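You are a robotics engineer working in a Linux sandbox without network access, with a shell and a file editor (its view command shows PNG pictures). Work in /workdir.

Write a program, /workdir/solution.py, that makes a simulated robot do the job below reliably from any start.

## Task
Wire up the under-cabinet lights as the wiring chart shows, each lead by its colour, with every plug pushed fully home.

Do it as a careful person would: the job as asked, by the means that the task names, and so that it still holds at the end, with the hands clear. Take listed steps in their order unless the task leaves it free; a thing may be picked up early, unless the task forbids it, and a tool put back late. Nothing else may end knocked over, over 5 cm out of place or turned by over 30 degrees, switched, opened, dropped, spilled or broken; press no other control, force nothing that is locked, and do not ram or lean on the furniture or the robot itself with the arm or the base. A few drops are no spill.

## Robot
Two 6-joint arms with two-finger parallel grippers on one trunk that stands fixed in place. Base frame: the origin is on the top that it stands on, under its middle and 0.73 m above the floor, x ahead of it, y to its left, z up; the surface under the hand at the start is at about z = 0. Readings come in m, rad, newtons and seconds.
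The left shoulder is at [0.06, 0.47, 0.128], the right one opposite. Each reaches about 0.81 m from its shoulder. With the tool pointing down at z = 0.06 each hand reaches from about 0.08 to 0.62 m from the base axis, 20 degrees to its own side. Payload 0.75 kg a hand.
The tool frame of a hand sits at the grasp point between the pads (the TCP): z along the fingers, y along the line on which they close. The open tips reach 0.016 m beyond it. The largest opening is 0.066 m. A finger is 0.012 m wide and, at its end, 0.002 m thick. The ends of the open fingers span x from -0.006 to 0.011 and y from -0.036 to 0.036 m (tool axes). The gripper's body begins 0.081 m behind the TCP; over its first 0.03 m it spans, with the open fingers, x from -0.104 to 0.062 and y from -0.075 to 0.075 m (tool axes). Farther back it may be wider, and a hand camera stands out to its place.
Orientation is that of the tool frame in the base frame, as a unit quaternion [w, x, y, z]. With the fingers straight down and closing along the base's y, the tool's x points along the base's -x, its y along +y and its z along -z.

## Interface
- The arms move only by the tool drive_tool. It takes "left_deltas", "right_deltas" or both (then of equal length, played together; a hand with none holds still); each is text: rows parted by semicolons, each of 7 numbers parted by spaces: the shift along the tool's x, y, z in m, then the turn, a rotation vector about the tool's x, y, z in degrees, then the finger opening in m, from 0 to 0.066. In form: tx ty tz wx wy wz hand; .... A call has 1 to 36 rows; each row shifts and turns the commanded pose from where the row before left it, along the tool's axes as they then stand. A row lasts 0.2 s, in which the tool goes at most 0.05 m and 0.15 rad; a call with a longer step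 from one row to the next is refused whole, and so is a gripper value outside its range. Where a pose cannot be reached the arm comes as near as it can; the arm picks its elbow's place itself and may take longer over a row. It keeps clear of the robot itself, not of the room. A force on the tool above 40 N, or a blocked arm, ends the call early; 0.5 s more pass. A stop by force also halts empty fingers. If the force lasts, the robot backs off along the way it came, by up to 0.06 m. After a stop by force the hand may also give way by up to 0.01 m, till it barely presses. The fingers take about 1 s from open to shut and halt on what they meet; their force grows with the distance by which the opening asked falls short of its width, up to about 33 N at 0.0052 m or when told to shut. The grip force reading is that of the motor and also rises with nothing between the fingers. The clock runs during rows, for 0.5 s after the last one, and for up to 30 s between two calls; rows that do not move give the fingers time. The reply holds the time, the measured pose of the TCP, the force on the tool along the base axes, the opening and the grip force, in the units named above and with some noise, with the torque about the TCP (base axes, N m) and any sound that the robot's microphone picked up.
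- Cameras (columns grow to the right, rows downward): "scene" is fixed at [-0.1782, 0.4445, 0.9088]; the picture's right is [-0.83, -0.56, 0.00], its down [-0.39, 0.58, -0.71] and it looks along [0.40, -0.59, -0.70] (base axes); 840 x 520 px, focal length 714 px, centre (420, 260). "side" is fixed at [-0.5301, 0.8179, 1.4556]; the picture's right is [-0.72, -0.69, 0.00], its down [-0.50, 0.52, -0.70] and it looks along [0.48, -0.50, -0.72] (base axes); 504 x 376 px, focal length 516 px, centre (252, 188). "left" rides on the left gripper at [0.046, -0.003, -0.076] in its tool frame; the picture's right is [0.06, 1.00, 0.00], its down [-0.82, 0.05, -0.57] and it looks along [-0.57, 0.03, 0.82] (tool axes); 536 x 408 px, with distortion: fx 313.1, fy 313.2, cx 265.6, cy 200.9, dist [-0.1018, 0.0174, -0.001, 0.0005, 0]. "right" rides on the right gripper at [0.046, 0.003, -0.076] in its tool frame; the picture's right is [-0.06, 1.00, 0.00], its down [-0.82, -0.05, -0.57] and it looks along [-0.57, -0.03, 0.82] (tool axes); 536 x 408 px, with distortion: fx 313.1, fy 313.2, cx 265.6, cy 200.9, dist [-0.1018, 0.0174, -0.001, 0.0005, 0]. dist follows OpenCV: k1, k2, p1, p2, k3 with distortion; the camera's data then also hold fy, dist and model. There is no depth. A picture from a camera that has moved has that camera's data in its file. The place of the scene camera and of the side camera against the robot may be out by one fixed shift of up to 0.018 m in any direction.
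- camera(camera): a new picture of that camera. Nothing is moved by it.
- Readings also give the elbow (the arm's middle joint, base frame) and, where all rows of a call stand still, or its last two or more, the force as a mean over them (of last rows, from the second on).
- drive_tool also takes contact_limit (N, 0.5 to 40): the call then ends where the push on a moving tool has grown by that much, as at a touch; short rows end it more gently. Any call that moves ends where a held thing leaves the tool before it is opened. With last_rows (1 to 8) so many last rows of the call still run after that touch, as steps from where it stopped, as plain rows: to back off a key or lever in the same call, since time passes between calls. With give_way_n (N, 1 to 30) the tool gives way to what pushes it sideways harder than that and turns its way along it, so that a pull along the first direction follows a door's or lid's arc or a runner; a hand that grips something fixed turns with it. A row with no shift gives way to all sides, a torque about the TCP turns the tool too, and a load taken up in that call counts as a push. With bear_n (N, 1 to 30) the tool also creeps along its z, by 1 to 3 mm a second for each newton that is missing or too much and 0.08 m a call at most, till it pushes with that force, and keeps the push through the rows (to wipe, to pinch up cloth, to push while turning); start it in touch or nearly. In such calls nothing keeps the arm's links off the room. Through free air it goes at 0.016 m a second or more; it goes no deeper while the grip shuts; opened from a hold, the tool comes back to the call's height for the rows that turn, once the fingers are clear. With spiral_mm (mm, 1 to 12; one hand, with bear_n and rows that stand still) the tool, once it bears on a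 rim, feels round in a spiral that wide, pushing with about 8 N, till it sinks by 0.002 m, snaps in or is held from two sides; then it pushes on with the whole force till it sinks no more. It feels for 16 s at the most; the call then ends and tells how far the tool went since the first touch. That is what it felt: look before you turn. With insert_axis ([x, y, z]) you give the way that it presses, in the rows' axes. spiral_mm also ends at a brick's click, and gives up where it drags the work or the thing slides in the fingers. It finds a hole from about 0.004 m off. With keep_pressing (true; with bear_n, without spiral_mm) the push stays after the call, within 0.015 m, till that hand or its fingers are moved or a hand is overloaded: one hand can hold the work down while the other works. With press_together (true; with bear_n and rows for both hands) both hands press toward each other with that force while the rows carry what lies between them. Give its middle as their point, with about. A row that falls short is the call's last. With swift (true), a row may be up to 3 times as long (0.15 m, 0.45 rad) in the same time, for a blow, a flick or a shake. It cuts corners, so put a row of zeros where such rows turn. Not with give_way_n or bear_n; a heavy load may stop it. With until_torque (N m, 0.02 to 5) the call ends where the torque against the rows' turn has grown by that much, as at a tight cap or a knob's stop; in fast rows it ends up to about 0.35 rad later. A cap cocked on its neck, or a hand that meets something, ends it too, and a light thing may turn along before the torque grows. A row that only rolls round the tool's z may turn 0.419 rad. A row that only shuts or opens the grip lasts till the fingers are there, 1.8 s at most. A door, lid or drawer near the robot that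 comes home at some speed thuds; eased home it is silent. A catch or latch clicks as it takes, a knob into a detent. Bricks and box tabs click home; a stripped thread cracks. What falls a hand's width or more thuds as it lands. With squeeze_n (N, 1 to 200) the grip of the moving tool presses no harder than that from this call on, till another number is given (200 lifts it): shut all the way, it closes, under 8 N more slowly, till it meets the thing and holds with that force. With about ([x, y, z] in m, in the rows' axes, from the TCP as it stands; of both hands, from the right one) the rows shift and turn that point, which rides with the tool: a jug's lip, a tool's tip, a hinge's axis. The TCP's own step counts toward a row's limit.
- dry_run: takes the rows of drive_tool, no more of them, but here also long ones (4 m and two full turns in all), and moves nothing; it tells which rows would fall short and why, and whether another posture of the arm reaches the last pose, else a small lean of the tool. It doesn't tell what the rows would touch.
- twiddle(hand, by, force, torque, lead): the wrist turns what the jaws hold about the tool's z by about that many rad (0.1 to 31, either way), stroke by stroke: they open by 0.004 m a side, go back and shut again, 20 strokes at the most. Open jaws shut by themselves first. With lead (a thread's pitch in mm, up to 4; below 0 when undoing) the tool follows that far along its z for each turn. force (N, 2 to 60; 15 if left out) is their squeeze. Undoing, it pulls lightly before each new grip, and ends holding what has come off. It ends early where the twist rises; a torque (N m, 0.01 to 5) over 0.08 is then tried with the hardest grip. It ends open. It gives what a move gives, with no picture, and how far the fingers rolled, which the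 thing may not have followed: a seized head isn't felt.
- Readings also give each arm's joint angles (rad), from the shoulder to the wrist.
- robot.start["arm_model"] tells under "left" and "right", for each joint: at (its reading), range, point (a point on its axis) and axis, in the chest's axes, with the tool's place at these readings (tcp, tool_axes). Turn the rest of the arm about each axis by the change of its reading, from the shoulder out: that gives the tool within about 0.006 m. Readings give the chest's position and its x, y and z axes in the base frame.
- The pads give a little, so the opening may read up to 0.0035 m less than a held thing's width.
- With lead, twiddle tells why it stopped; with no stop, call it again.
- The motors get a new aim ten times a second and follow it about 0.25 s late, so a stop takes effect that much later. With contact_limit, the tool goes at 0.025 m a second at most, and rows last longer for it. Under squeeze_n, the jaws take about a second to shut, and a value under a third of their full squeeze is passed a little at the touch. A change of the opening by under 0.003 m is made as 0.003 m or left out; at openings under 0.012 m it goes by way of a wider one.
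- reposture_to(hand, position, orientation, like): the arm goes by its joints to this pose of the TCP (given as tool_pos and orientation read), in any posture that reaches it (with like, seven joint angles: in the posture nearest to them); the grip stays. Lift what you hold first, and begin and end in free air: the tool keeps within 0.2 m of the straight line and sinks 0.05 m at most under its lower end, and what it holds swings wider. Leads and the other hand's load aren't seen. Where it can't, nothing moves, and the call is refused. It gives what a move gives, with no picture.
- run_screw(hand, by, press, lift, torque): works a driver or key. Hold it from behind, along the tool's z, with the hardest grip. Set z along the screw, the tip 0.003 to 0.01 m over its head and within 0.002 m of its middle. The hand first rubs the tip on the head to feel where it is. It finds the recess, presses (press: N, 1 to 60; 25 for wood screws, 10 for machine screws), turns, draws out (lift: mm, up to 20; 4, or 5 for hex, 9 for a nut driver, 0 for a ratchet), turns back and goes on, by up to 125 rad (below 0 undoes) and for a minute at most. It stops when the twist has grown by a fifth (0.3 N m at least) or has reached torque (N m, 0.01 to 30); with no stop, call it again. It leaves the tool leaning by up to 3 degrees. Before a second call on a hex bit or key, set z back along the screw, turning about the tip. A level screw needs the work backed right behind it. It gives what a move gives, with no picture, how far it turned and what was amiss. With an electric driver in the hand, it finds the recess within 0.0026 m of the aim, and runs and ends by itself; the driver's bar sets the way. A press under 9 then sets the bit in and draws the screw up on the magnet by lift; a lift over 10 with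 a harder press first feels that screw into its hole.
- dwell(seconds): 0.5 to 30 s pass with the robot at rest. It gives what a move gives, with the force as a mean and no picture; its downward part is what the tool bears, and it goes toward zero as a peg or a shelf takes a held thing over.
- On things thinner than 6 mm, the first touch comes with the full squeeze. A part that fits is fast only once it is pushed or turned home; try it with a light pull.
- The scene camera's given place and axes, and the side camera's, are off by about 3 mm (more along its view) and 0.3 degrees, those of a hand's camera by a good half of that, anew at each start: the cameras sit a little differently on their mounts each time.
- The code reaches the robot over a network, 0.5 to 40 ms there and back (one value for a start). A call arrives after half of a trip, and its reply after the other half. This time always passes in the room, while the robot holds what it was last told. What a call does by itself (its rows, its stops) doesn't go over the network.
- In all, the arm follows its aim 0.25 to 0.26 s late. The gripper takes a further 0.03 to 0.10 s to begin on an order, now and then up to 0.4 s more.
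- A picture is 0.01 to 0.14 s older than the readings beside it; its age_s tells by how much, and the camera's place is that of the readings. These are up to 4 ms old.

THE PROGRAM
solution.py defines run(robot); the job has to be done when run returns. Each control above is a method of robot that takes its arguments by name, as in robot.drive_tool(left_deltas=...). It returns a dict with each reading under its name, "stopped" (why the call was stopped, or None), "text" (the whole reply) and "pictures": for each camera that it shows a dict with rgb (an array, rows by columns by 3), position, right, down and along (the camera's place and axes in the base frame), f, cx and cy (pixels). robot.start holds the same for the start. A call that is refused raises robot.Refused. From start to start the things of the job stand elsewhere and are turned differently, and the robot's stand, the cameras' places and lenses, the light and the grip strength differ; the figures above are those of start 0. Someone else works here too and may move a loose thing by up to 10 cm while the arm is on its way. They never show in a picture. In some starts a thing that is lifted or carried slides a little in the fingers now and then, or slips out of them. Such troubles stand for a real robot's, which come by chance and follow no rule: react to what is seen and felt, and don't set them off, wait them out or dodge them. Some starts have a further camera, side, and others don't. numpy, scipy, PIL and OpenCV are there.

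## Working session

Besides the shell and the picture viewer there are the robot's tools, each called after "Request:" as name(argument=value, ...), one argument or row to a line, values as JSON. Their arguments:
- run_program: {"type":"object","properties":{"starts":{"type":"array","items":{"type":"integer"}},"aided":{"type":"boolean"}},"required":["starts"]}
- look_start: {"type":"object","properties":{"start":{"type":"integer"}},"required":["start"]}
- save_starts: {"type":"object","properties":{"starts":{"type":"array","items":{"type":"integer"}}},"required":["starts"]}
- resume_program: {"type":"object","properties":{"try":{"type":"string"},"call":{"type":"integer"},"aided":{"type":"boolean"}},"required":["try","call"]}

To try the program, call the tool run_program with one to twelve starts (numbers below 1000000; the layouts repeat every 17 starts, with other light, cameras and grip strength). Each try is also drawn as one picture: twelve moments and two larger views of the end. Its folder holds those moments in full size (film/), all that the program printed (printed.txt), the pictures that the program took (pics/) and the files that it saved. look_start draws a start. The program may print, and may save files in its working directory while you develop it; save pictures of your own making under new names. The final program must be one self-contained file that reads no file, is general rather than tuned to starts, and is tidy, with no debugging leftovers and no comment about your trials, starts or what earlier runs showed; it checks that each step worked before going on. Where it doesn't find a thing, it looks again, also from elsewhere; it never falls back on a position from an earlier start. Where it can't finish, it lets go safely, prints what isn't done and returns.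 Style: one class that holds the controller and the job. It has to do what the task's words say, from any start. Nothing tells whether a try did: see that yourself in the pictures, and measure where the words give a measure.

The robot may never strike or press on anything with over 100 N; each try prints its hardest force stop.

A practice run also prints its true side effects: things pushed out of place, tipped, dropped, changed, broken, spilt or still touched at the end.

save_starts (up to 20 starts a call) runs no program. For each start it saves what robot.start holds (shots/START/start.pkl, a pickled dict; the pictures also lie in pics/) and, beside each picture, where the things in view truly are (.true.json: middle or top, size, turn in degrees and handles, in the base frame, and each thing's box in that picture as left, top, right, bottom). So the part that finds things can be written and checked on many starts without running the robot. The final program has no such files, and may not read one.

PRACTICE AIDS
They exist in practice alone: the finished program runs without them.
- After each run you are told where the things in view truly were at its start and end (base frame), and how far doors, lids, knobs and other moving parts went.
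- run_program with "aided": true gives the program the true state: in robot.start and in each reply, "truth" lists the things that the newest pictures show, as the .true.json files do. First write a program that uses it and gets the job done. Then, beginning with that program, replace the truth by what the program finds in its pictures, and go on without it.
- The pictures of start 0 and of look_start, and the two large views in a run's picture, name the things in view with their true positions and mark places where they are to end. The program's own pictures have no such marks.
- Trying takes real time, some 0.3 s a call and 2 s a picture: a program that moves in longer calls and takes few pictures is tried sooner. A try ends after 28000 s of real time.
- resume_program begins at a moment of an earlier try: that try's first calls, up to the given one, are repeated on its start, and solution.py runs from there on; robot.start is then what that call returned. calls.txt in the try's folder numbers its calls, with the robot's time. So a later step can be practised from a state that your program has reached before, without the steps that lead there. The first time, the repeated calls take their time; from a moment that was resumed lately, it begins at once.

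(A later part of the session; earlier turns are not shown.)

Request:
run_program(
  starts=[1014,1015,1016,1017,1019,1020,1021,1022,1023,1024,1025,1026],
)

```text
start 1014: the program ran to its end; ended at 850 s after 634 calls; force stops 0; side effects: none; picture: runs/035_start1014/film.png
truly, at the start (base frame, m): black lead middle [0.336, -0.102, 0.003]; black plug middle [0.388, -0.039, 0.006], turned -58.0 degrees; black plug middle [0.415, -0.084, 0.006], turned -58.0 degrees; white lead middle [0.19, 0.055, 0.003]; white plug middle [0.271, 0.046, 0.006], turned -114.0 degrees; white plug middle [0.249, -0.001, 0.006], turned -114.0 degrees; red lead middle [0.308, -0.397, 0.002]; red plug middle [0.416, -0.43, 0.006], turned -120.0 degrees; red plug middle [0.39, -0.475, 0.006], turned -120.0 degrees; blue lead middle [0.274, -0.195, 0.002]; blue plug middle [0.385, -0.209, 0.006], turned -111.0 degrees; blue plug middle [0.367, -0.258, 0.006], turned -111.0 degrees; yellow lead middle [0.288, -0.303, 0.002]; yellow plug middle [0.4, -0.313, 0.006], turned -108.0 degrees; yellow plug middle [0.383, -0.363, 0.006], turned -108.0 degrees; hot water header middle [0.409, 0.527, 0.026], turned -90.0 degrees
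truly, at the end (base frame, m): black lead middle [0.366, 0.008, 0.018]; black plug middle [0.441, 0.045, 0.026], turned -90.0 degrees; black plug middle [0.441, -0.03, 0.026], turned -90.0 degrees; white lead middle [0.366, -0.102, 0.014]; white plug middle [0.441, -0.07, 0.026], turned -90.0 degrees; white plug middle [0.441, -0.132, 0.026], turned -90.0 degrees; red lead middle [0.352, -0.294, 0.011]; red plug middle [0.441, -0.172, 0.026], turned -90.0 degrees; red plug middle [0.441, -0.417, 0.026], turned -90.0 degrees; blue lead middle [0.334, -0.27, 0.013]; blue plug middle [0.441, -0.212, 0.026], turned -90.0 degrees; blue plug middle [0.441, -0.325, 0.026], turned -90.0 degrees; yellow lead middle [0.356, -0.38, 0.013]; yellow plug middle [0.441, -0.252, 0.026], turned -90.0 degrees; yellow plug middle [0.441, -0.509, 0.026], turned -90.0 degrees; blue handled valve middle [0.314, 0.3, 0.03], turned -102.0 degrees

start 1015: the program ran to its end; ended at 1068 s after 799 calls; force stops 0; side effects: none; picture: runs/035_start1015/film.png
truly, at the start (base frame, m): black lead middle [0.313, -0.069, 0.003]; black plug middle [0.369, -0.01, 0.006], turned -62.0 degrees; black plug middle [0.393, -0.056, 0.006], turned -61.0 degrees; white lead middle [0.28, 0.062, 0.003]; white plug middle [0.354, 0.095, 0.006], turned -85.0 degrees; white plug middle [0.359, 0.043, 0.006], turned -85.0 degrees; red lead middle [0.296, -0.423, 0.002]; red plug middle [0.409, -0.449, 0.006], turned -117.0 degrees; red plug middle [0.38, -0.493, 0.006], turned -111.0 degrees; blue lead middle [0.278, -0.254, 0.002]; blue plug middle [0.353, -0.17, 0.006], turned -55.0 degrees; blue plug middle [0.383, -0.213, 0.006], turned -55.0 degrees; yellow lead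 middle [0.263, -0.397, 0.003]; yellow plug middle [0.367, -0.353, 0.006], turned -81.0 degrees; yellow plug middle [0.376, -0.406, 0.006], turned -81.0 degrees; hot water header middle [0.409, 0.527, 0.026], turned -90.0 degrees
truly, at the end (base frame, m): black lead middle [0.366, 0.007, 0.016]; black plug middle [0.441, 0.045, 0.026], turned -90.0 degrees; black plug middle [0.441, -0.03, 0.026], turned -90.0 degrees; white lead middle [0.365, -0.102, 0.016]; white plug middle [0.441, -0.07, 0.026], turned -90.0 degrees; white plug middle [0.441, -0.132, 0.026], turned -90.0 degrees; red lead middle [0.352, -0.294, 0.011]; red plug middle [0.441, -0.172, 0.026], turned -90.0 degrees; red plug middle [0.441, -0.417, 0.026], turned -90.0 degrees; blue lead middle [0.334, -0.27, 0.013]; blue plug middle [0.441, -0.212, 0.026], turned -90.0 degrees; blue plug middle [0.441, -0.325, 0.026], turned -90.0 degrees; yellow lead middle [0.355, -0.381, 0.013]; yellow plug middle [0.441, -0.252, 0.026], turned -90.0 degrees; yellow plug middle [0.441, -0.509, 0.026], turned -91.0 degrees; blue handled valve middle [0.314, 0.3, 0.03], turned -102.0 degrees

start 1016: the program ran to its end; ended at 1039 s after 755 calls; force stops 0; side effects: none; picture: runs/035_start1016/film.png
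truly, at the start (base frame, m): black lead middle [0.238, -0.135, 0.003]; black plug middle [0.316, -0.115, 0.006], turned -94.0 degrees; black plug middle [0.313, -0.167, 0.006], turned -94.0 degrees; white lead middle [0.326, 0.041, 0.003]; white plug middle [0.389, 0.092, 0.006], turned -70.0 degrees; white plug middle [0.407, 0.043, 0.006], turned -70.0 degrees; red lead middle [0.327, -0.572, 0.002]; red plug middle [0.41, -0.496, 0.006], turned -60.0 degrees; red plug middle [0.436, -0.541, 0.006], turned -60.0 degrees; blue lead middle [0.312, -0.207, 0.002]; blue plug middle [0.421, -0.173, 0.006], turned -88.0 degrees; blue plug middle [0.422, -0.225, 0.006], turned -88.0 degrees; yellow lead middle [0.32, -0.323, 0.002]; yellow plug middle [0.431, -0.344, 0.006], turned -114.0 degrees; yellow plug middle [0.41, -0.391, 0.006], turned -114.0 degrees; hot water header middle [0.409, 0.527, 0.026], turned -90.0 degrees
truly, at the end (base frame, m): black lead middle [0.366, 0.007, 0.018]; black plug middle [0.441, 0.045, 0.026], turned -90.0 degrees; black plug middle [0.441, -0.03, 0.026], turned -90.0 degrees; white lead middle [0.365, -0.102, 0.016]; white plug middle [0.441, -0.07, 0.026], turned -90.0 degrees; white plug middle [0.441, -0.132, 0.026], turned -90.0 degrees; red lead middle [0.352, -0.294, 0.012]; red plug middle [0.441, -0.172, 0.026], turned -89.0 degrees; red plug middle [0.441, -0.417, 0.026], turned -90.0 degrees; blue lead middle [0.334, -0.27, 0.013]; blue plug middle [0.441, -0.212, 0.026], turned -90.0 degrees; blue plug middle [0.441, -0.325, 0.026], turned -90.0 degrees; yellow lead middle [0.356, -0.38, 0.013]; yellow plug middle [0.441, -0.252, 0.026], turned -89.0 degrees; yellow plug middle [0.441, -0.509, 0.026], turned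 -90.0 degrees; blue handled valve middle [0.314, 0.3, 0.03], turned -102.0 degrees

start 1017: the program ran to its end; ended at 830 s after 625 calls; force stops 0; side effects: none; picture: runs/035_start1017/film.png
truly, at the start (base frame, m): black lead middle [0.24, -0.097, 0.003]; black plug middle [0.321, -0.098, 0.006], turned -109.0 degrees; black plug middle [0.304, -0.147, 0.006], turned -109.0 degrees; white lead middle [0.332, -0.052, 0.003]; white plug middle [0.396, -0.002, 0.006], turned -71.0 degrees; white plug middle [0.413, -0.051, 0.006], turned -71.0 degrees; red lead middle [0.292, -0.444, 0.002]; red plug middle [0.404, -0.462, 0.006], turned -114.0 degrees; red plug middle [0.383, -0.509, 0.006], turned -115.0 degrees; blue lead middle [0.306, -0.171, 0.002]; blue plug middle [0.402, -0.107, 0.006], turned -97.0 degrees; blue plug middle [0.396, -0.158, 0.006], turned -97.0 degrees; yellow lead middle [0.289, -0.332, 0.002]; yellow plug middle [0.409, -0.336, 0.006], turned -93.0 degrees; yellow plug middle [0.38, -0.379, 0.006], turned -101.0 degrees; hot water header middle [0.409, 0.527, 0.026], turned -90.0 degrees
truly, at the end (base frame, m): black lead middle [0.366, 0.007, 0.016]; black plug middle [0.441, 0.045, 0.026], turned -90.0 degrees; black plug middle [0.441, -0.03, 0.026], turned -90.0 degrees; white lead middle [0.365, -0.101, 0.016]; white plug middle [0.441, -0.07, 0.026], turned -90.0 degrees; white plug middle [0.441, -0.132, 0.026], turned -90.0 degrees; red lead middle [0.352, -0.294, 0.012]; red plug middle [0.441, -0.172, 0.026], turned -89.0 degrees; red plug middle [0.441, -0.417, 0.026], turned -90.0 degrees; blue lead middle [0.345, -0.299, 0.013]; blue plug middle [0.441, -0.212, 0.026], turned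 -90.0 degrees; blue plug middle [0.441, -0.325, 0.026], turned -90.0 degrees; yellow lead middle [0.356, -0.38, 0.013]; yellow plug middle [0.441, -0.252, 0.026], turned -90.0 degrees; yellow plug middle [0.441, -0.509, 0.026], turned -90.0 degrees; blue handled valve middle [0.314, 0.3, 0.03], turned -102.0 degrees

start 1019: the program ran to its end; ended at 1140 s after 826 calls; force stops 0; side effects: none; picture: runs/035_start1019/film.png
truly, at the start (base frame, m): black lead middle [0.236, -0.141, 0.003]; black plug middle [0.313, -0.117, 0.006], turned -91.0 degrees; black plug middle [0.312, -0.169, 0.006], turned -91.0 degrees; white lead middle [0.254, 0.018, 0.003]; white plug middle [0.333, 0.038, 0.006], turned -94.0 degrees; white plug middle [0.329, -0.014, 0.006], turned -94.0 degrees; red lead middle [0.322, -0.436, 0.002]; red plug middle [0.432, -0.411, 0.006], turned -90.0 degrees; red plug middle [0.432, -0.463, 0.006], turned -90.0 degrees; blue lead middle [0.306, -0.132, 0.006]; blue plug middle [0.415, -0.16, 0.006], turned -123.0 degrees; blue plug middle [0.386, -0.204, 0.006], turned -123.0 degrees; yellow lead middle [0.266, -0.273, 0.002]; yellow plug middle [0.377, -0.26, 0.006], turned -96.0 degrees; yellow plug middle [0.371, -0.311, 0.006], turned -96.0 degrees; blue tube middle [0.3, 0.262, 0.051], turned -90.0 degrees
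truly, at the end (base frame, m): black lead middle [0.367, 0.062, 0.019]; black plug middle [0.441, 0.095, 0.027], turned -90.0 degrees; black plug middle [0.441, 0.02, 0.026], turned -90.0 degrees; white lead middle [0.365, -0.051, 0.018]; white plug middle [0.441, -0.02, 0.026], turned -90.0 degrees; white plug middle [0.441, -0.082, 0.026], turned -90.0 degrees; red lead middle [0.352, -0.244, 0.012]; red plug middle [0.441, -0.122, 0.026], turned -89.0 degrees; red plug middle [0.441, -0.367, 0.026], turned -90.0 degrees; blue lead middle [0.336, -0.228, 0.015]; blue plug middle [0.441, -0.162, 0.026], turned -90.0 degrees; blue plug middle [0.441, -0.275, 0.026], turned -90.0 degrees; yellow lead middle [0.356, -0.331, 0.013]; yellow plug middle [0.441, -0.202, 0.026], turned -89.0 degrees; yellow plug middle [0.441, -0.459, 0.026], turned -90.0 degrees; blue handled valve middle [0.314, 0.35, 0.03], turned -102.0 degrees

start 1020: the program ran to its end; ended at 1025 s after 763 calls; force stops 0; side effects: none; picture: runs/035_start1020/film.png
truly, at the start (base frame, m): black lead middle [0.325, -0.023, 0.003]; black plug middle [0.41, -0.026, 0.006], turned -127.0 degrees; black plug middle [0.379, -0.068, 0.006], turned -127.0 degrees; white lead middle [0.236, 0.062, 0.003]; white plug middle [0.317, 0.058, 0.006], turned -112.0 degrees; white plug middle [0.298, 0.01, 0.006], turned -112.0 degrees; red lead middle [0.261, -0.553, 0.002]; red plug middle [0.355, -0.49, 0.006], turned -69.0 degrees; red plug middle [0.373, -0.538, 0.006], turned -69.0 degrees; blue lead middle [0.3, -0.232, 0.002]; blue plug middle [0.4, -0.191, 0.006], turned -74.0 degrees; blue plug middle [0.414, -0.241, 0.006], turned -74.0 degrees; yellow lead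 middle [0.209, -0.288, 0.002]; yellow plug middle [0.321, -0.278, 0.006], turned -98.0 degrees; yellow plug middle [0.314, -0.33, 0.006], turned -98.0 degrees; hot water header middle [0.409, 0.527, 0.026], turned -90.0 degrees
truly, at the end (base frame, m): black lead middle [0.371, -0.011, 0.019]; black plug middle [0.441, 0.045, 0.027], turned -90.0 degrees; black plug middle [0.441, -0.03, 0.026], turned -90.0 degrees; white lead middle [0.366, -0.102, 0.016]; white plug middle [0.441, -0.07, 0.026], turned -90.0 degrees; white plug middle [0.441, -0.132, 0.026], turned -90.0 degrees; red lead middle [0.352, -0.294, 0.011]; red plug middle [0.441, -0.172, 0.026], turned -89.0 degrees; red plug middle [0.441, -0.417, 0.026], turned -91.0 degrees; blue lead middle [0.335, -0.262, 0.013]; blue plug middle [0.441, -0.212, 0.026], turned -90.0 degrees; blue plug middle [0.441, -0.325, 0.026], turned -90.0 degrees; yellow lead middle [0.356, -0.379, 0.012]; yellow plug middle [0.441, -0.252, 0.026], turned -90.0 degrees; yellow plug middle [0.441, -0.509, 0.026], turned -91.0 degrees; blue handled valve middle [0.314, 0.3, 0.03], turned -102.0 degrees

start 1021: the program ran to its end; ended at 983 s after 707 calls; force stops 0; side effects: none; picture: runs/035_start1021/film.png
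truly, at the start (base frame, m): black lead middle [0.25, -0.155, 0.003]; black plug middle [0.298, -0.09, 0.006], turned -55.0 degrees; black plug middle [0.328, -0.133, 0.006], turned -55.0 degrees; white lead middle [0.301, 0.067, 0.003]; white plug middle [0.381, 0.06, 0.006], turned -114.0 degrees; white plug middle [0.36, 0.012, 0.006], turned -114.0 degrees; red lead middle [0.286, -0.456, 0.002]; red plug middle [0.389, -0.412, 0.006], turned -80.0 degrees; red plug middle [0.398, -0.463, 0.006], turned -80.0 degrees; blue lead middle [0.309, -0.111, 0.005]; blue plug middle [0.418, -0.083, 0.006], turned -93.0 degrees; blue plug middle [0.415, -0.135, 0.006], turned -93.0 degrees; yellow lead middle [0.215, -0.306, 0.002]; yellow plug middle [0.326, -0.325, 0.006], turned -113.0 degrees; yellow plug middle [0.305, -0.373, 0.006], turned -113.0 degrees; hot water header middle [0.409, 0.527, 0.026], turned -90.0 degrees
truly, at the end (base frame, m): black lead middle [0.367, 0.006, 0.013]; black plug middle [0.441, 0.045, 0.026], turned -90.0 degrees; black plug middle [0.441, -0.03, 0.026], turned -90.0 degrees; white lead middle [0.365, -0.101, 0.016]; white plug middle [0.441, -0.07, 0.026], turned -90.0 degrees; white plug middle [0.441, -0.132, 0.026], turned -90.0 degrees; red lead middle [0.352, -0.294, 0.011]; red plug middle [0.441, -0.172, 0.026], turned -89.0 degrees; red plug middle [0.441, -0.417, 0.026], turned -91.0 degrees; blue lead middle [0.335, -0.272, 0.013]; blue plug middle [0.441, -0.212, 0.026], turned -90.0 degrees; blue plug middle [0.441, -0.325, 0.026], turned -90.0 degrees; yellow lead middle [0.356, -0.38, 0.013]; yellow plug middle [0.441, -0.252, 0.026], turned -89.0 degrees; yellow plug middle [0.441, -0.509, 0.026], turned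 -90.0 degrees; blue handled valve middle [0.314, 0.3, 0.03], turned -102.0 degrees

start 1022: the program ran to its end; ended at 1006 s after 764 calls; force stops 0; side effects: none; picture: runs/035_start1022/film.png
truly, at the start (base frame, m): black lead middle [0.307, -0.127, 0.003]; black plug middle [0.381, -0.095, 0.006], turned -85.0 degrees; black plug middle [0.385, -0.147, 0.006], turned -85.0 degrees; white lead middle [0.19, 0.023, 0.003]; white plug middle [0.271, 0.032, 0.006], turned -102.0 degrees; white plug middle [0.26, -0.019, 0.006], turned -102.0 degrees; red lead middle [0.271, -0.542, 0.002]; red plug middle [0.367, -0.482, 0.006], turned -72.0 degrees; red plug middle [0.384, -0.531, 0.006], turned -72.0 degrees; blue lead middle [0.257, -0.19, 0.002]; blue plug middle [0.365, -0.221, 0.006], turned -120.0 degrees; blue plug middle [0.339, -0.266, 0.006], turned -120.0 degrees; yellow lead middle [0.317, -0.249, 0.003]; yellow plug middle [0.43, -0.25, 0.006], turned -104.0 degrees; yellow plug middle [0.417, -0.3, 0.006], turned -104.0 degrees; hot water header middle [0.409, 0.527, 0.026], turned -90.0 degrees
truly, at the end (base frame, m): black lead middle [0.366, 0.007, 0.017]; black plug middle [0.441, 0.045, 0.026], turned -90.0 degrees; black plug middle [0.441, -0.03, 0.026], turned -90.0 degrees; white lead middle [0.365, -0.102, 0.017]; white plug middle [0.441, -0.07, 0.026], turned -90.0 degrees; white plug middle [0.441, -0.132, 0.026], turned -90.0 degrees; red lead middle [0.352, -0.294, 0.011]; red plug middle [0.441, -0.172, 0.026], turned -90.0 degrees; red plug middle [0.441, -0.417, 0.026], turned -90.0 degrees; blue lead middle [0.334, -0.27, 0.012]; blue plug middle [0.441, -0.212, 0.026], turned -90.0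 degrees; blue plug middle [0.441, -0.325, 0.026], turned -90.0 degrees; yellow lead middle [0.356, -0.379, 0.013]; yellow plug middle [0.441, -0.252, 0.026], turned -89.0 degrees; yellow plug middle [0.441, -0.509, 0.026], turned -90.0 degrees; blue handled valve middle [0.314, 0.3, 0.03], turned -102.0 degrees

start 1023: the program ran to its end; ended at 1087 s after 798 calls; force stops 0; side effects: none; picture: runs/035_start1023/film.png
truly, at the start (base frame, m): black lead middle [0.325, 0.018, 0.003]; black plug middle [0.401, 0.045, 0.006], turned -89.0 degrees; black plug middle [0.402, -0.007, 0.006], turned -89.0 degrees; white lead middle [0.347, 0.132, 0.003]; white plug middle [0.427, 0.145, 0.006], turned -99.0 degrees; white plug middle [0.418, 0.094, 0.006], turned -99.0 degrees; red lead middle [0.294, -0.458, 0.002]; red plug middle [0.405, -0.438, 0.006], turned -93.0 degrees; red plug middle [0.403, -0.49, 0.006], turned -93.0 degrees; blue lead middle [0.279, -0.25, 0.002]; blue plug middle [0.355, -0.167, 0.006], turned -56.0 degrees; blue plug middle [0.384, -0.21, 0.006], turned -56.0 degrees; yellow lead middle [0.287, -0.351, 0.002]; yellow plug middle [0.371, -0.276, 0.006], turned -62.0 degrees; yellow plug middle [0.396, -0.321, 0.006], turned -62.0 degrees; copper hammer arrester middle [0.465, 0.349, 0.05], turned -90.0 degrees
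truly, at the end (base frame, m): black lead middle [0.366, 0.057, 0.016]; black plug middle [0.441, 0.095, 0.026], turned -89.0 degrees; black plug middle [0.441, 0.02, 0.026], turned -90.0 degrees; white lead middle [0.365, -0.051, 0.017]; white plug middle [0.441, -0.02, 0.026], turned -90.0 degrees; white plug middle [0.441, -0.082, 0.026], turned -90.0 degrees; red lead middle [0.352, -0.244, 0.011]; red plug middle [0.441, -0.122, 0.026], turned -90.0 degrees; red plug middle [0.441, -0.367, 0.026], turned -90.0 degrees; blue lead middle [0.334, -0.22, 0.012]; blue plug middle [0.441, -0.162, 0.026], turned -90.0 degrees; blue plug middle [0.441, -0.275, 0.026], turned -90.0 degrees; yellow lead middle [0.356, -0.331, 0.013]; yellow plug middle [0.441, -0.202, 0.026], turned -90.0 degrees; yellow plug middle [0.441, -0.459, 0.026], turned -91.0 degrees; blue handled valve middle [0.314, 0.35, 0.03], turned -102.0 degrees

start 1024: the program ran to its end; ended at 921 s after 674 calls; force stops 0; side effects: none; picture: runs/035_start1024/film.png
truly, at the start (base frame, m): black lead middle [0.316, -0.098, 0.003]; black plug middle [0.392, -0.069, 0.006], turned -88.0 degrees; black plug middle [0.394, -0.121, 0.006], turned -88.0 degrees; white lead middle [0.345, -0.009, 0.003]; white plug middle [0.423, 0.013, 0.006], turned -93.0 degrees; white plug middle [0.421, -0.039, 0.006], turned -93.0 degrees; red lead middle [0.319, -0.572, 0.002]; red plug middle [0.394, -0.488, 0.006], turned -55.0 degrees; red plug middle [0.424, -0.53, 0.006], turned -55.0 degrees; blue lead middle [0.257, -0.232, 0.002]; blue plug middle [0.364, -0.214, 0.006], turned -86.0 degrees; blue plug middle [0.367, -0.266, 0.006], turned -86.0 degrees; yellow lead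 middle [0.195, -0.322, 0.002]; yellow plug middle [0.296, -0.273, 0.006], turned -77.0 degrees; yellow plug middle [0.307, -0.324, 0.006], turned -77.0 degrees; hot water header middle [0.409, 0.527, 0.026], turned -90.0 degrees
truly, at the end (base frame, m): black lead middle [0.366, 0.007, 0.016]; black plug middle [0.441, 0.045, 0.026], turned -90.0 degrees; black plug middle [0.441, -0.03, 0.026], turned -90.0 degrees; white lead middle [0.366, -0.102, 0.015]; white plug middle [0.441, -0.07, 0.026], turned -90.0 degrees; white plug middle [0.441, -0.132, 0.026], turned -90.0 degrees; red lead middle [0.352, -0.294, 0.011]; red plug middle [0.441, -0.172, 0.026], turned -90.0 degrees; red plug middle [0.441, -0.417, 0.026], turned -90.0 degrees; blue lead middle [0.335, -0.26, 0.013]; blue plug middle [0.441, -0.212, 0.026], turned -90.0 degrees; blue plug middle [0.441, -0.325, 0.026], turned -90.0 degrees; yellow lead middle [0.355, -0.379, 0.013]; yellow plug middle [0.441, -0.252, 0.026], turned -89.0 degrees; yellow plug middle [0.441, -0.509, 0.026], turned -91.0 degrees; blue handled valve middle [0.389, 0.298, 0.03], turned -86.0 degrees

start 1025: the program ran to its end; ended at 917 s after 699 calls; force stops 0; side effects: none; picture: runs/035_start1025/film.png
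truly, at the start (base frame, m): black lead middle [0.274, -0.059, 0.003]; black plug middle [0.349, -0.088, 0.006], turned -130.0 degrees; black plug middle [0.316, -0.128, 0.006], turned -130.0 degrees; white lead middle [0.303, 0.092, 0.003]; white plug middle [0.381, 0.115, 0.006], turned -92.0 degrees; white plug middle [0.379, 0.063, 0.006], turned -92.0 degrees; red lead middle [0.278, -0.453, 0.002]; red plug middle [0.386, -0.42, 0.006], turned -86.0 degrees; red plug middle [0.389, -0.472, 0.006], turned -86.0 degrees; blue lead middle [0.269, -0.163, 0.002]; blue plug middle [0.379, -0.186, 0.006], turned -115.0 degrees; blue plug middle [0.357, -0.233, 0.006], turned -115.0 degrees; yellow lead middle [0.301, -0.321, 0.002]; yellow plug middle [0.406, -0.279, 0.006], turned -81.0 degrees; yellow plug middle [0.414, -0.33, 0.006], turned -81.0 degrees; hot water header middle [0.409, 0.527, 0.026], turned -90.0 degrees
truly, at the end (base frame, m): black lead middle [0.366, 0.008, 0.016]; black plug middle [0.441, 0.045, 0.026], turned -90.0 degrees; black plug middle [0.441, -0.03, 0.026], turned -90.0 degrees; white lead middle [0.366, -0.102, 0.014]; white plug middle [0.441, -0.07, 0.026], turned -90.0 degrees; white plug middle [0.441, -0.132, 0.026], turned -90.0 degrees; red lead middle [0.352, -0.294, 0.011]; red plug middle [0.441, -0.172, 0.026], turned -89.0 degrees; red plug middle [0.441, -0.417, 0.026], turned -90.0 degrees; blue lead middle [0.334, -0.27, 0.012]; blue plug middle [0.441, -0.212, 0.026], turned -90.0 degrees; blue plug middle [0.441, -0.325, 0.026], turned -90.0 degrees; yellow lead middle [0.355, -0.379, 0.013]; yellow plug middle [0.441, -0.252, 0.026], turned -90.0 degrees; yellow plug middle [0.441, -0.509, 0.026], turned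 -90.0 degrees; blue handled valve middle [0.314, 0.3, 0.03], turned -102.0 degrees

start 1026: the program ran to its end; ended at 1024 s after 760 calls; force stops 0; side effects: none; picture: runs/035_start1026/film.png
truly, at the start (base frame, m): black lead middle [0.312, -0.049, 0.003]; black plug middle [0.392, -0.035, 0.006], turned -98.0 degrees; black plug middle [0.384, -0.086, 0.006], turned -98.0 degrees; white lead middle [0.299, 0.047, 0.003]; white plug middle [0.364, 0.095, 0.006], turned -73.0 degrees; white plug middle [0.38, 0.045, 0.006], turned -73.0 degrees; red lead middle [0.218, -0.34, 0.003]; red plug middle [0.328, -0.37, 0.006], turned -117.0 degrees; red plug middle [0.3, -0.415, 0.006], turned -117.0 degrees; blue lead middle [0.273, -0.12, 0.002]; blue plug middle [0.384, -0.136, 0.006], turned -112.0 degrees; blue plug middle [0.365, -0.185, 0.006], turned -112.0 degrees; yellow lead middle [0.21, -0.263, 0.003]; yellow plug middle [0.317, -0.225, 0.006], turned -82.0 degrees; yellow plug middle [0.321, -0.276, 0.006], turned -84.0 degrees; copper hammer arrester middle [0.465, 0.349, 0.05], turned -90.0 degrees
truly, at the end (base frame, m): black lead middle [0.366, 0.057, 0.015]; black plug middle [0.441, 0.095, 0.026], turned -90.0 degrees; black plug middle [0.441, 0.02, 0.026], turned -90.0 degrees; white lead middle [0.365, -0.052, 0.017]; white plug middle [0.441, -0.02, 0.026], turned -90.0 degrees; white plug middle [0.441, -0.082, 0.026], turned -90.0 degrees; red lead middle [0.374, -0.245, 0.015]; red plug middle [0.441, -0.122, 0.026], turned 91.0 degrees; red plug middle [0.441, -0.367, 0.026], turned 90.0 degrees; blue lead middle [0.335, -0.227, 0.012]; blue plug middle [0.441, -0.162, 0.026], turned -90.0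 degrees; blue plug middle [0.441, -0.275, 0.026], turned -90.0 degrees; yellow lead middle [0.356, -0.331, 0.012]; yellow plug middle [0.441, -0.202, 0.026], turned -89.0 degrees; yellow plug middle [0.441, -0.459, 0.026], turned -90.0 degrees; blue handled valve middle [0.314, 0.35, 0.03], turned -102.0 degrees
```

```bash
cd /workdir && md5sum solution.py solution_v13_final.py && wc -l solution.py && ls runs | tail -15
```

```text
5b3a04c1965105999deee33dc8387381  solution.py
5b3a04c1965105999deee33dc8387381  solution_v13_final.py
1804 solution.py
034_start456
034_start457
034_start458
035_start1014
035_start1015
035_start1016
035_start1017
035_start1019
035_start1020
035_start1021
035_start1022
035_start1023
035_start1024
035_start1025
035_start1026
```

View /workdir/runs/035_start1026/film.png

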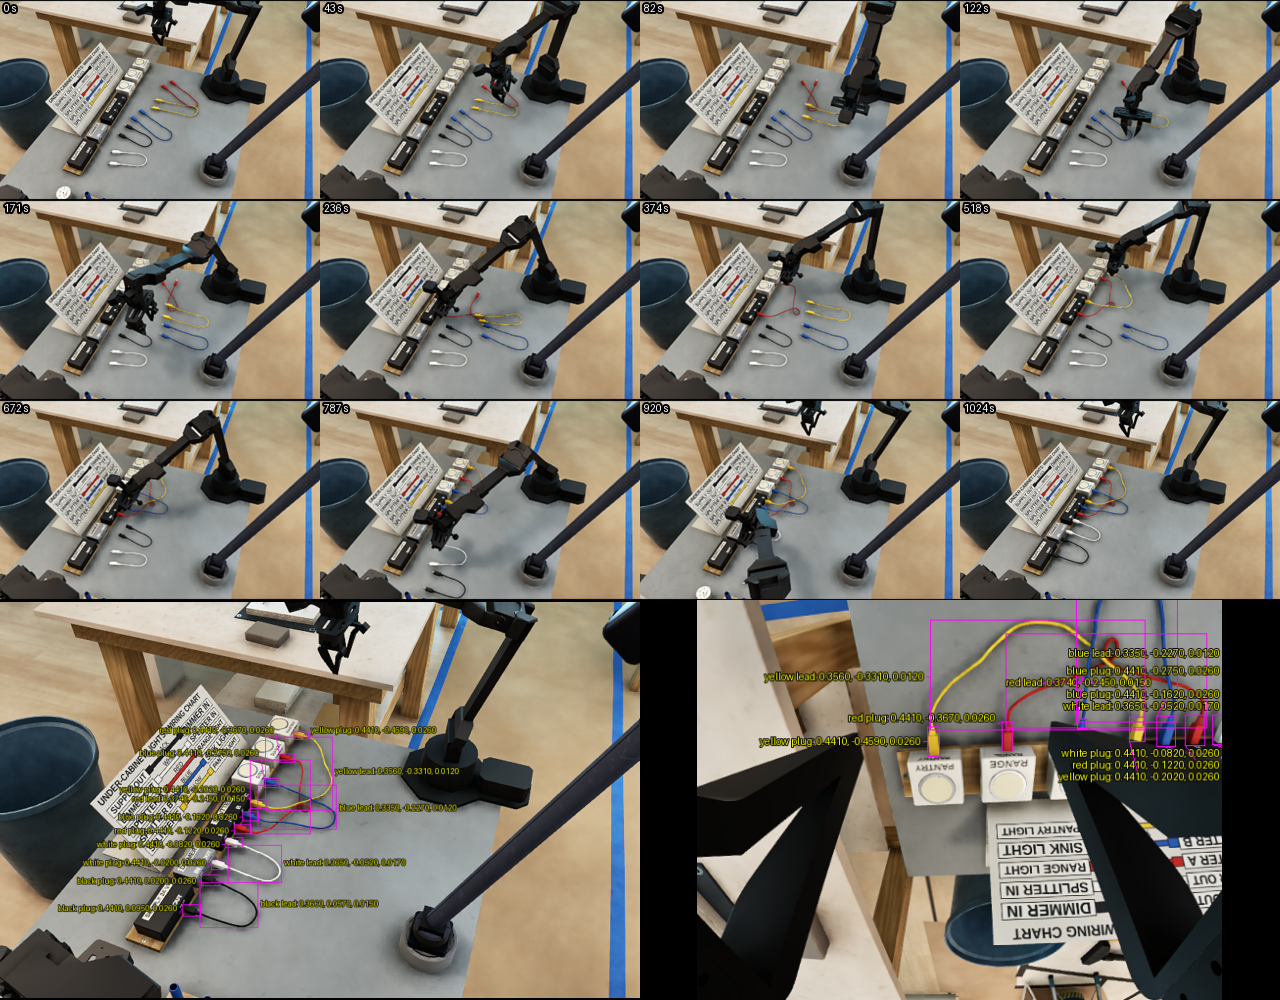

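```bash
cd /workdir && for s in 1027 1028 1029 1030 1035 1044 1045 1046 1047 1052 1031 1036; do echo -n "$s layout $((s%17)): "; ls -d runs/*_start$s shots/$s 2>/dev/null | tr '\n' ' '; echo; done; sed -n 1,110p solution.py
```

```text
1027 layout 7: 
1028 layout 8: 
1029 layout 9: 
1030 layout 10: 
1035 layout 15: 
1044 layout 7: 
1045 layout 8: 
1046 layout 9: 
1047 layout 10: 
1052 layout 15: 
1031 layout 11: 
1036 layout 16: 
"""Wire up the under-cabinet lights: five leads, ten plugs, each pushed fully home.

All places are kept in the rail's frame: x runs into the sockets from the devices' front
faces, y along the rail to the robot's left, z up from the table.  A plug's frame has its
origin in the middle of the plug's body and x toward the pin.
"""
from collections import Counter
from itertools import permutations, product
from types import SimpleNamespace as Record

import cv2
import numpy as np
from scipy import ndimage
from scipy.spatial.transform import Rotation

# The wiring chart: lead colour -> its two sockets, the left one first.
CHART = {
    "black": ("supply out", "dimmer in"),
    "white": ("dimmer out", "splitter in"),
    "red": ("splitter A", "range light"),
    "blue": ("splitter B", "sink light"),
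    "yellow": ("splitter C", "pantry light"),
}
LEAD_FOR = {socket: colour for colour, sockets in CHART.items() for socket in sockets}
# The length of each lead, between the middles of its plugs.
LEAD_LENGTH = {"black": 0.258, "white": 0.258, "red": 0.382, "blue": 0.382, "yellow": 0.382}

# The rail and its devices: (low corner, high corner, edge radius, colour).
WOOD, TABLE = (140, 110, 62), (125, 128, 132)
DARK, GREY, WHITE = (22, 22, 24), (95, 100, 110), (200, 200, 200)
RAIL_PARTS = [
    ((-0.0008, -0.3284, 0.0014), (0.0793, 0.3658, 0.0118), 0.0003, WOOD),
    ((0.0, 0.2347, 0.0118), (0.0605, 0.3496, 0.0481), 0.0046, DARK),
    ((0.0, 0.1419, 0.0118), (0.0556, 0.2221, 0.0472), 0.0046, GREY),
    ((0.0, -0.0424, 0.0118), (0.0509, 0.1226, 0.0461), 0.0046, DARK),
    ((0.0, -0.1273, 0.012), (0.0691, -0.0587, 0.0467), 0.0046, WHITE),
    ((0.0, -0.2193, 0.012), (0.0691, -0.1507, 0.0467), 0.0046, WHITE),
    ((0.0, -0.3113, 0.012), (0.0691, -0.2427, 0.0467), 0.0046, WHITE),
]
RAIL = Record(**{key: np.array(values, float)
                 for key, values in zip(("lo", "hi", "radius", "colour"), zip(*RAIL_PARTS))})
SOCKET_HEIGHT, HOLE_RADIUS, RING_RADIUS = 0.026, 0.00325, 0.004
SOCKETS = {name: np.array([0.0, y, SOCKET_HEIGHT]) for name, y in {
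    "supply out": 0.277, "dimmer in": 0.202, "dimmer out": 0.162,
    "splitter in": 0.100, "splitter A": 0.060, "splitter B": 0.020, "splitter C": -0.020,
    "sink light": -0.093, "range light": -0.185, "pantry light": -0.277}.items()}

# A plug: a square body, the pin ahead of it and a conical strain relief behind it.
HALF_LENGTH, HALF_WIDTH, PIN_LENGTH = 0.013, 0.006, 0.010
BODY = Record(lo=-np.array([[0.0134, 0.00595, 0.00595]]), hi=np.array([[0.0133, 0.00595, 0.00595]]),
              radius=np.array([0.0015]))
RELIEF = ((-0.013, 0.00445), (-0.023, 0.00297))
CREASE = np.array([(-0.0134, y, 0.0046) for y in np.linspace(-0.004, 0.004, 8)])
TIP = np.array([HALF_LENGTH + PIN_LENGTH, 0.0, 0.0])
PLUG_PARTS = [np.array([signs * (BODY.hi[0] - 0.0008 * (1 - axis))
                        for signs in product((1, -1), repeat=3) for axis in np.eye(3)])]
PLUG_PARTS += [np.array([(x, r * np.cos(a), r * np.sin(a)) for x, r in ends for a in np.arange(12) * np.pi / 6])
               for ends in (RELIEF, ((-0.023, 0.0018), (-0.038, 0.0018)), ((0.013, 0.0028), (0.023, 0.0028)))]
# The mix of R, G and B in which a lead stands out.
HUES = {"red": (1, -0.5, -0.5), "blue": (-1, 0, 1), "yellow": (0.5, 0.5, -1),
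        "white": (0.1, 0.3, 0.6), "black": (-0.34, -0.33, -0.33)}

# The outline of a finger as the hand's camera sees it (tool axes, y from the pad outward).
FINGER = np.array([[0.0157, 0.0264, -0.027], [0.0085, 0.0027, 0.016], [0.0085, 0, 0.016], [-0.0012, 0, 0.016],
                   [-0.025, 0.006, -0.055], [-0.033, 0.008, -0.075], [-0.033, 0.09, -0.075],
                   [0.0157, 0.09, -0.027]])
PAD_MIDDLE, FINGER_HEEL, FINGER_END = 0.0037, 0.0085, 0.016
OPEN, NARROW = 0.066, 0.024
# The openings above which the shut fingers hold a cable, a plug, or more than a plug.
CABLE_GAP, PLUG_GAP, WIDE_GAP = 0.0008, 0.008, 0.0128
JOINTS = [0, 1, 3, 4, 5, 6]
# How stiff the joints are, in N m per rad, and how far friction makes them trail their commands.
STIFFNESS = np.array([65.0, 265.0, 260.0, 60.0, 240.0, 45.0])
FRICTION = np.array([0.0035, 0.013, 0.0065, 0.0035, 0.0035, 0.0035])

# The hand keeps this far from these boxes: the chart, the bench on the right, the plumbing parts on the left.
MARGIN = 0.003
SURROUNDINGS = [((0.095, -0.4, 0.0), (0.3, 0.4, 0.18)), ((-0.22, -0.9, 0.0), (0.5, -0.362, 0.175)),
                ((-0.24, 0.435, 0.0), (-0.075, 1.0, 0.105)), ((-0.24, 0.44, 0.0), (0.3, 1.0, 0.06)),
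                ((-0.24, 0.53, 0.0), (0.3, 1.0, 0.105))]


# ---------------------------------------------------------------- poses and kinematics

def pose(rotation=np.eye(3), place=(0, 0, 0)):
    matrix = np.eye(4)
    matrix[:3, :3], matrix[:3, 3] = rotation, place
    return matrix


def turn(axes, angles):
    return Rotation.from_euler(axes, angles, degrees=True).as_matrix()


def nearest_rotation(columns):
    left, _, right = np.linalg.svd(np.column_stack(columns))
    return left @ right


def inv(matrix):
    return pose(matrix[:3, :3].T, -matrix[:3, :3].T @ matrix[:3, 3])


def twist(vector):
    return pose(cv2.Rodrigues(np.array(vector[3:6], float))[0], vector[:3])


def untwist(matrix):
    return np.r_[matrix[:3, 3], Rotation.from_matrix(matrix[:3, :3]).as_rotvec()]
```

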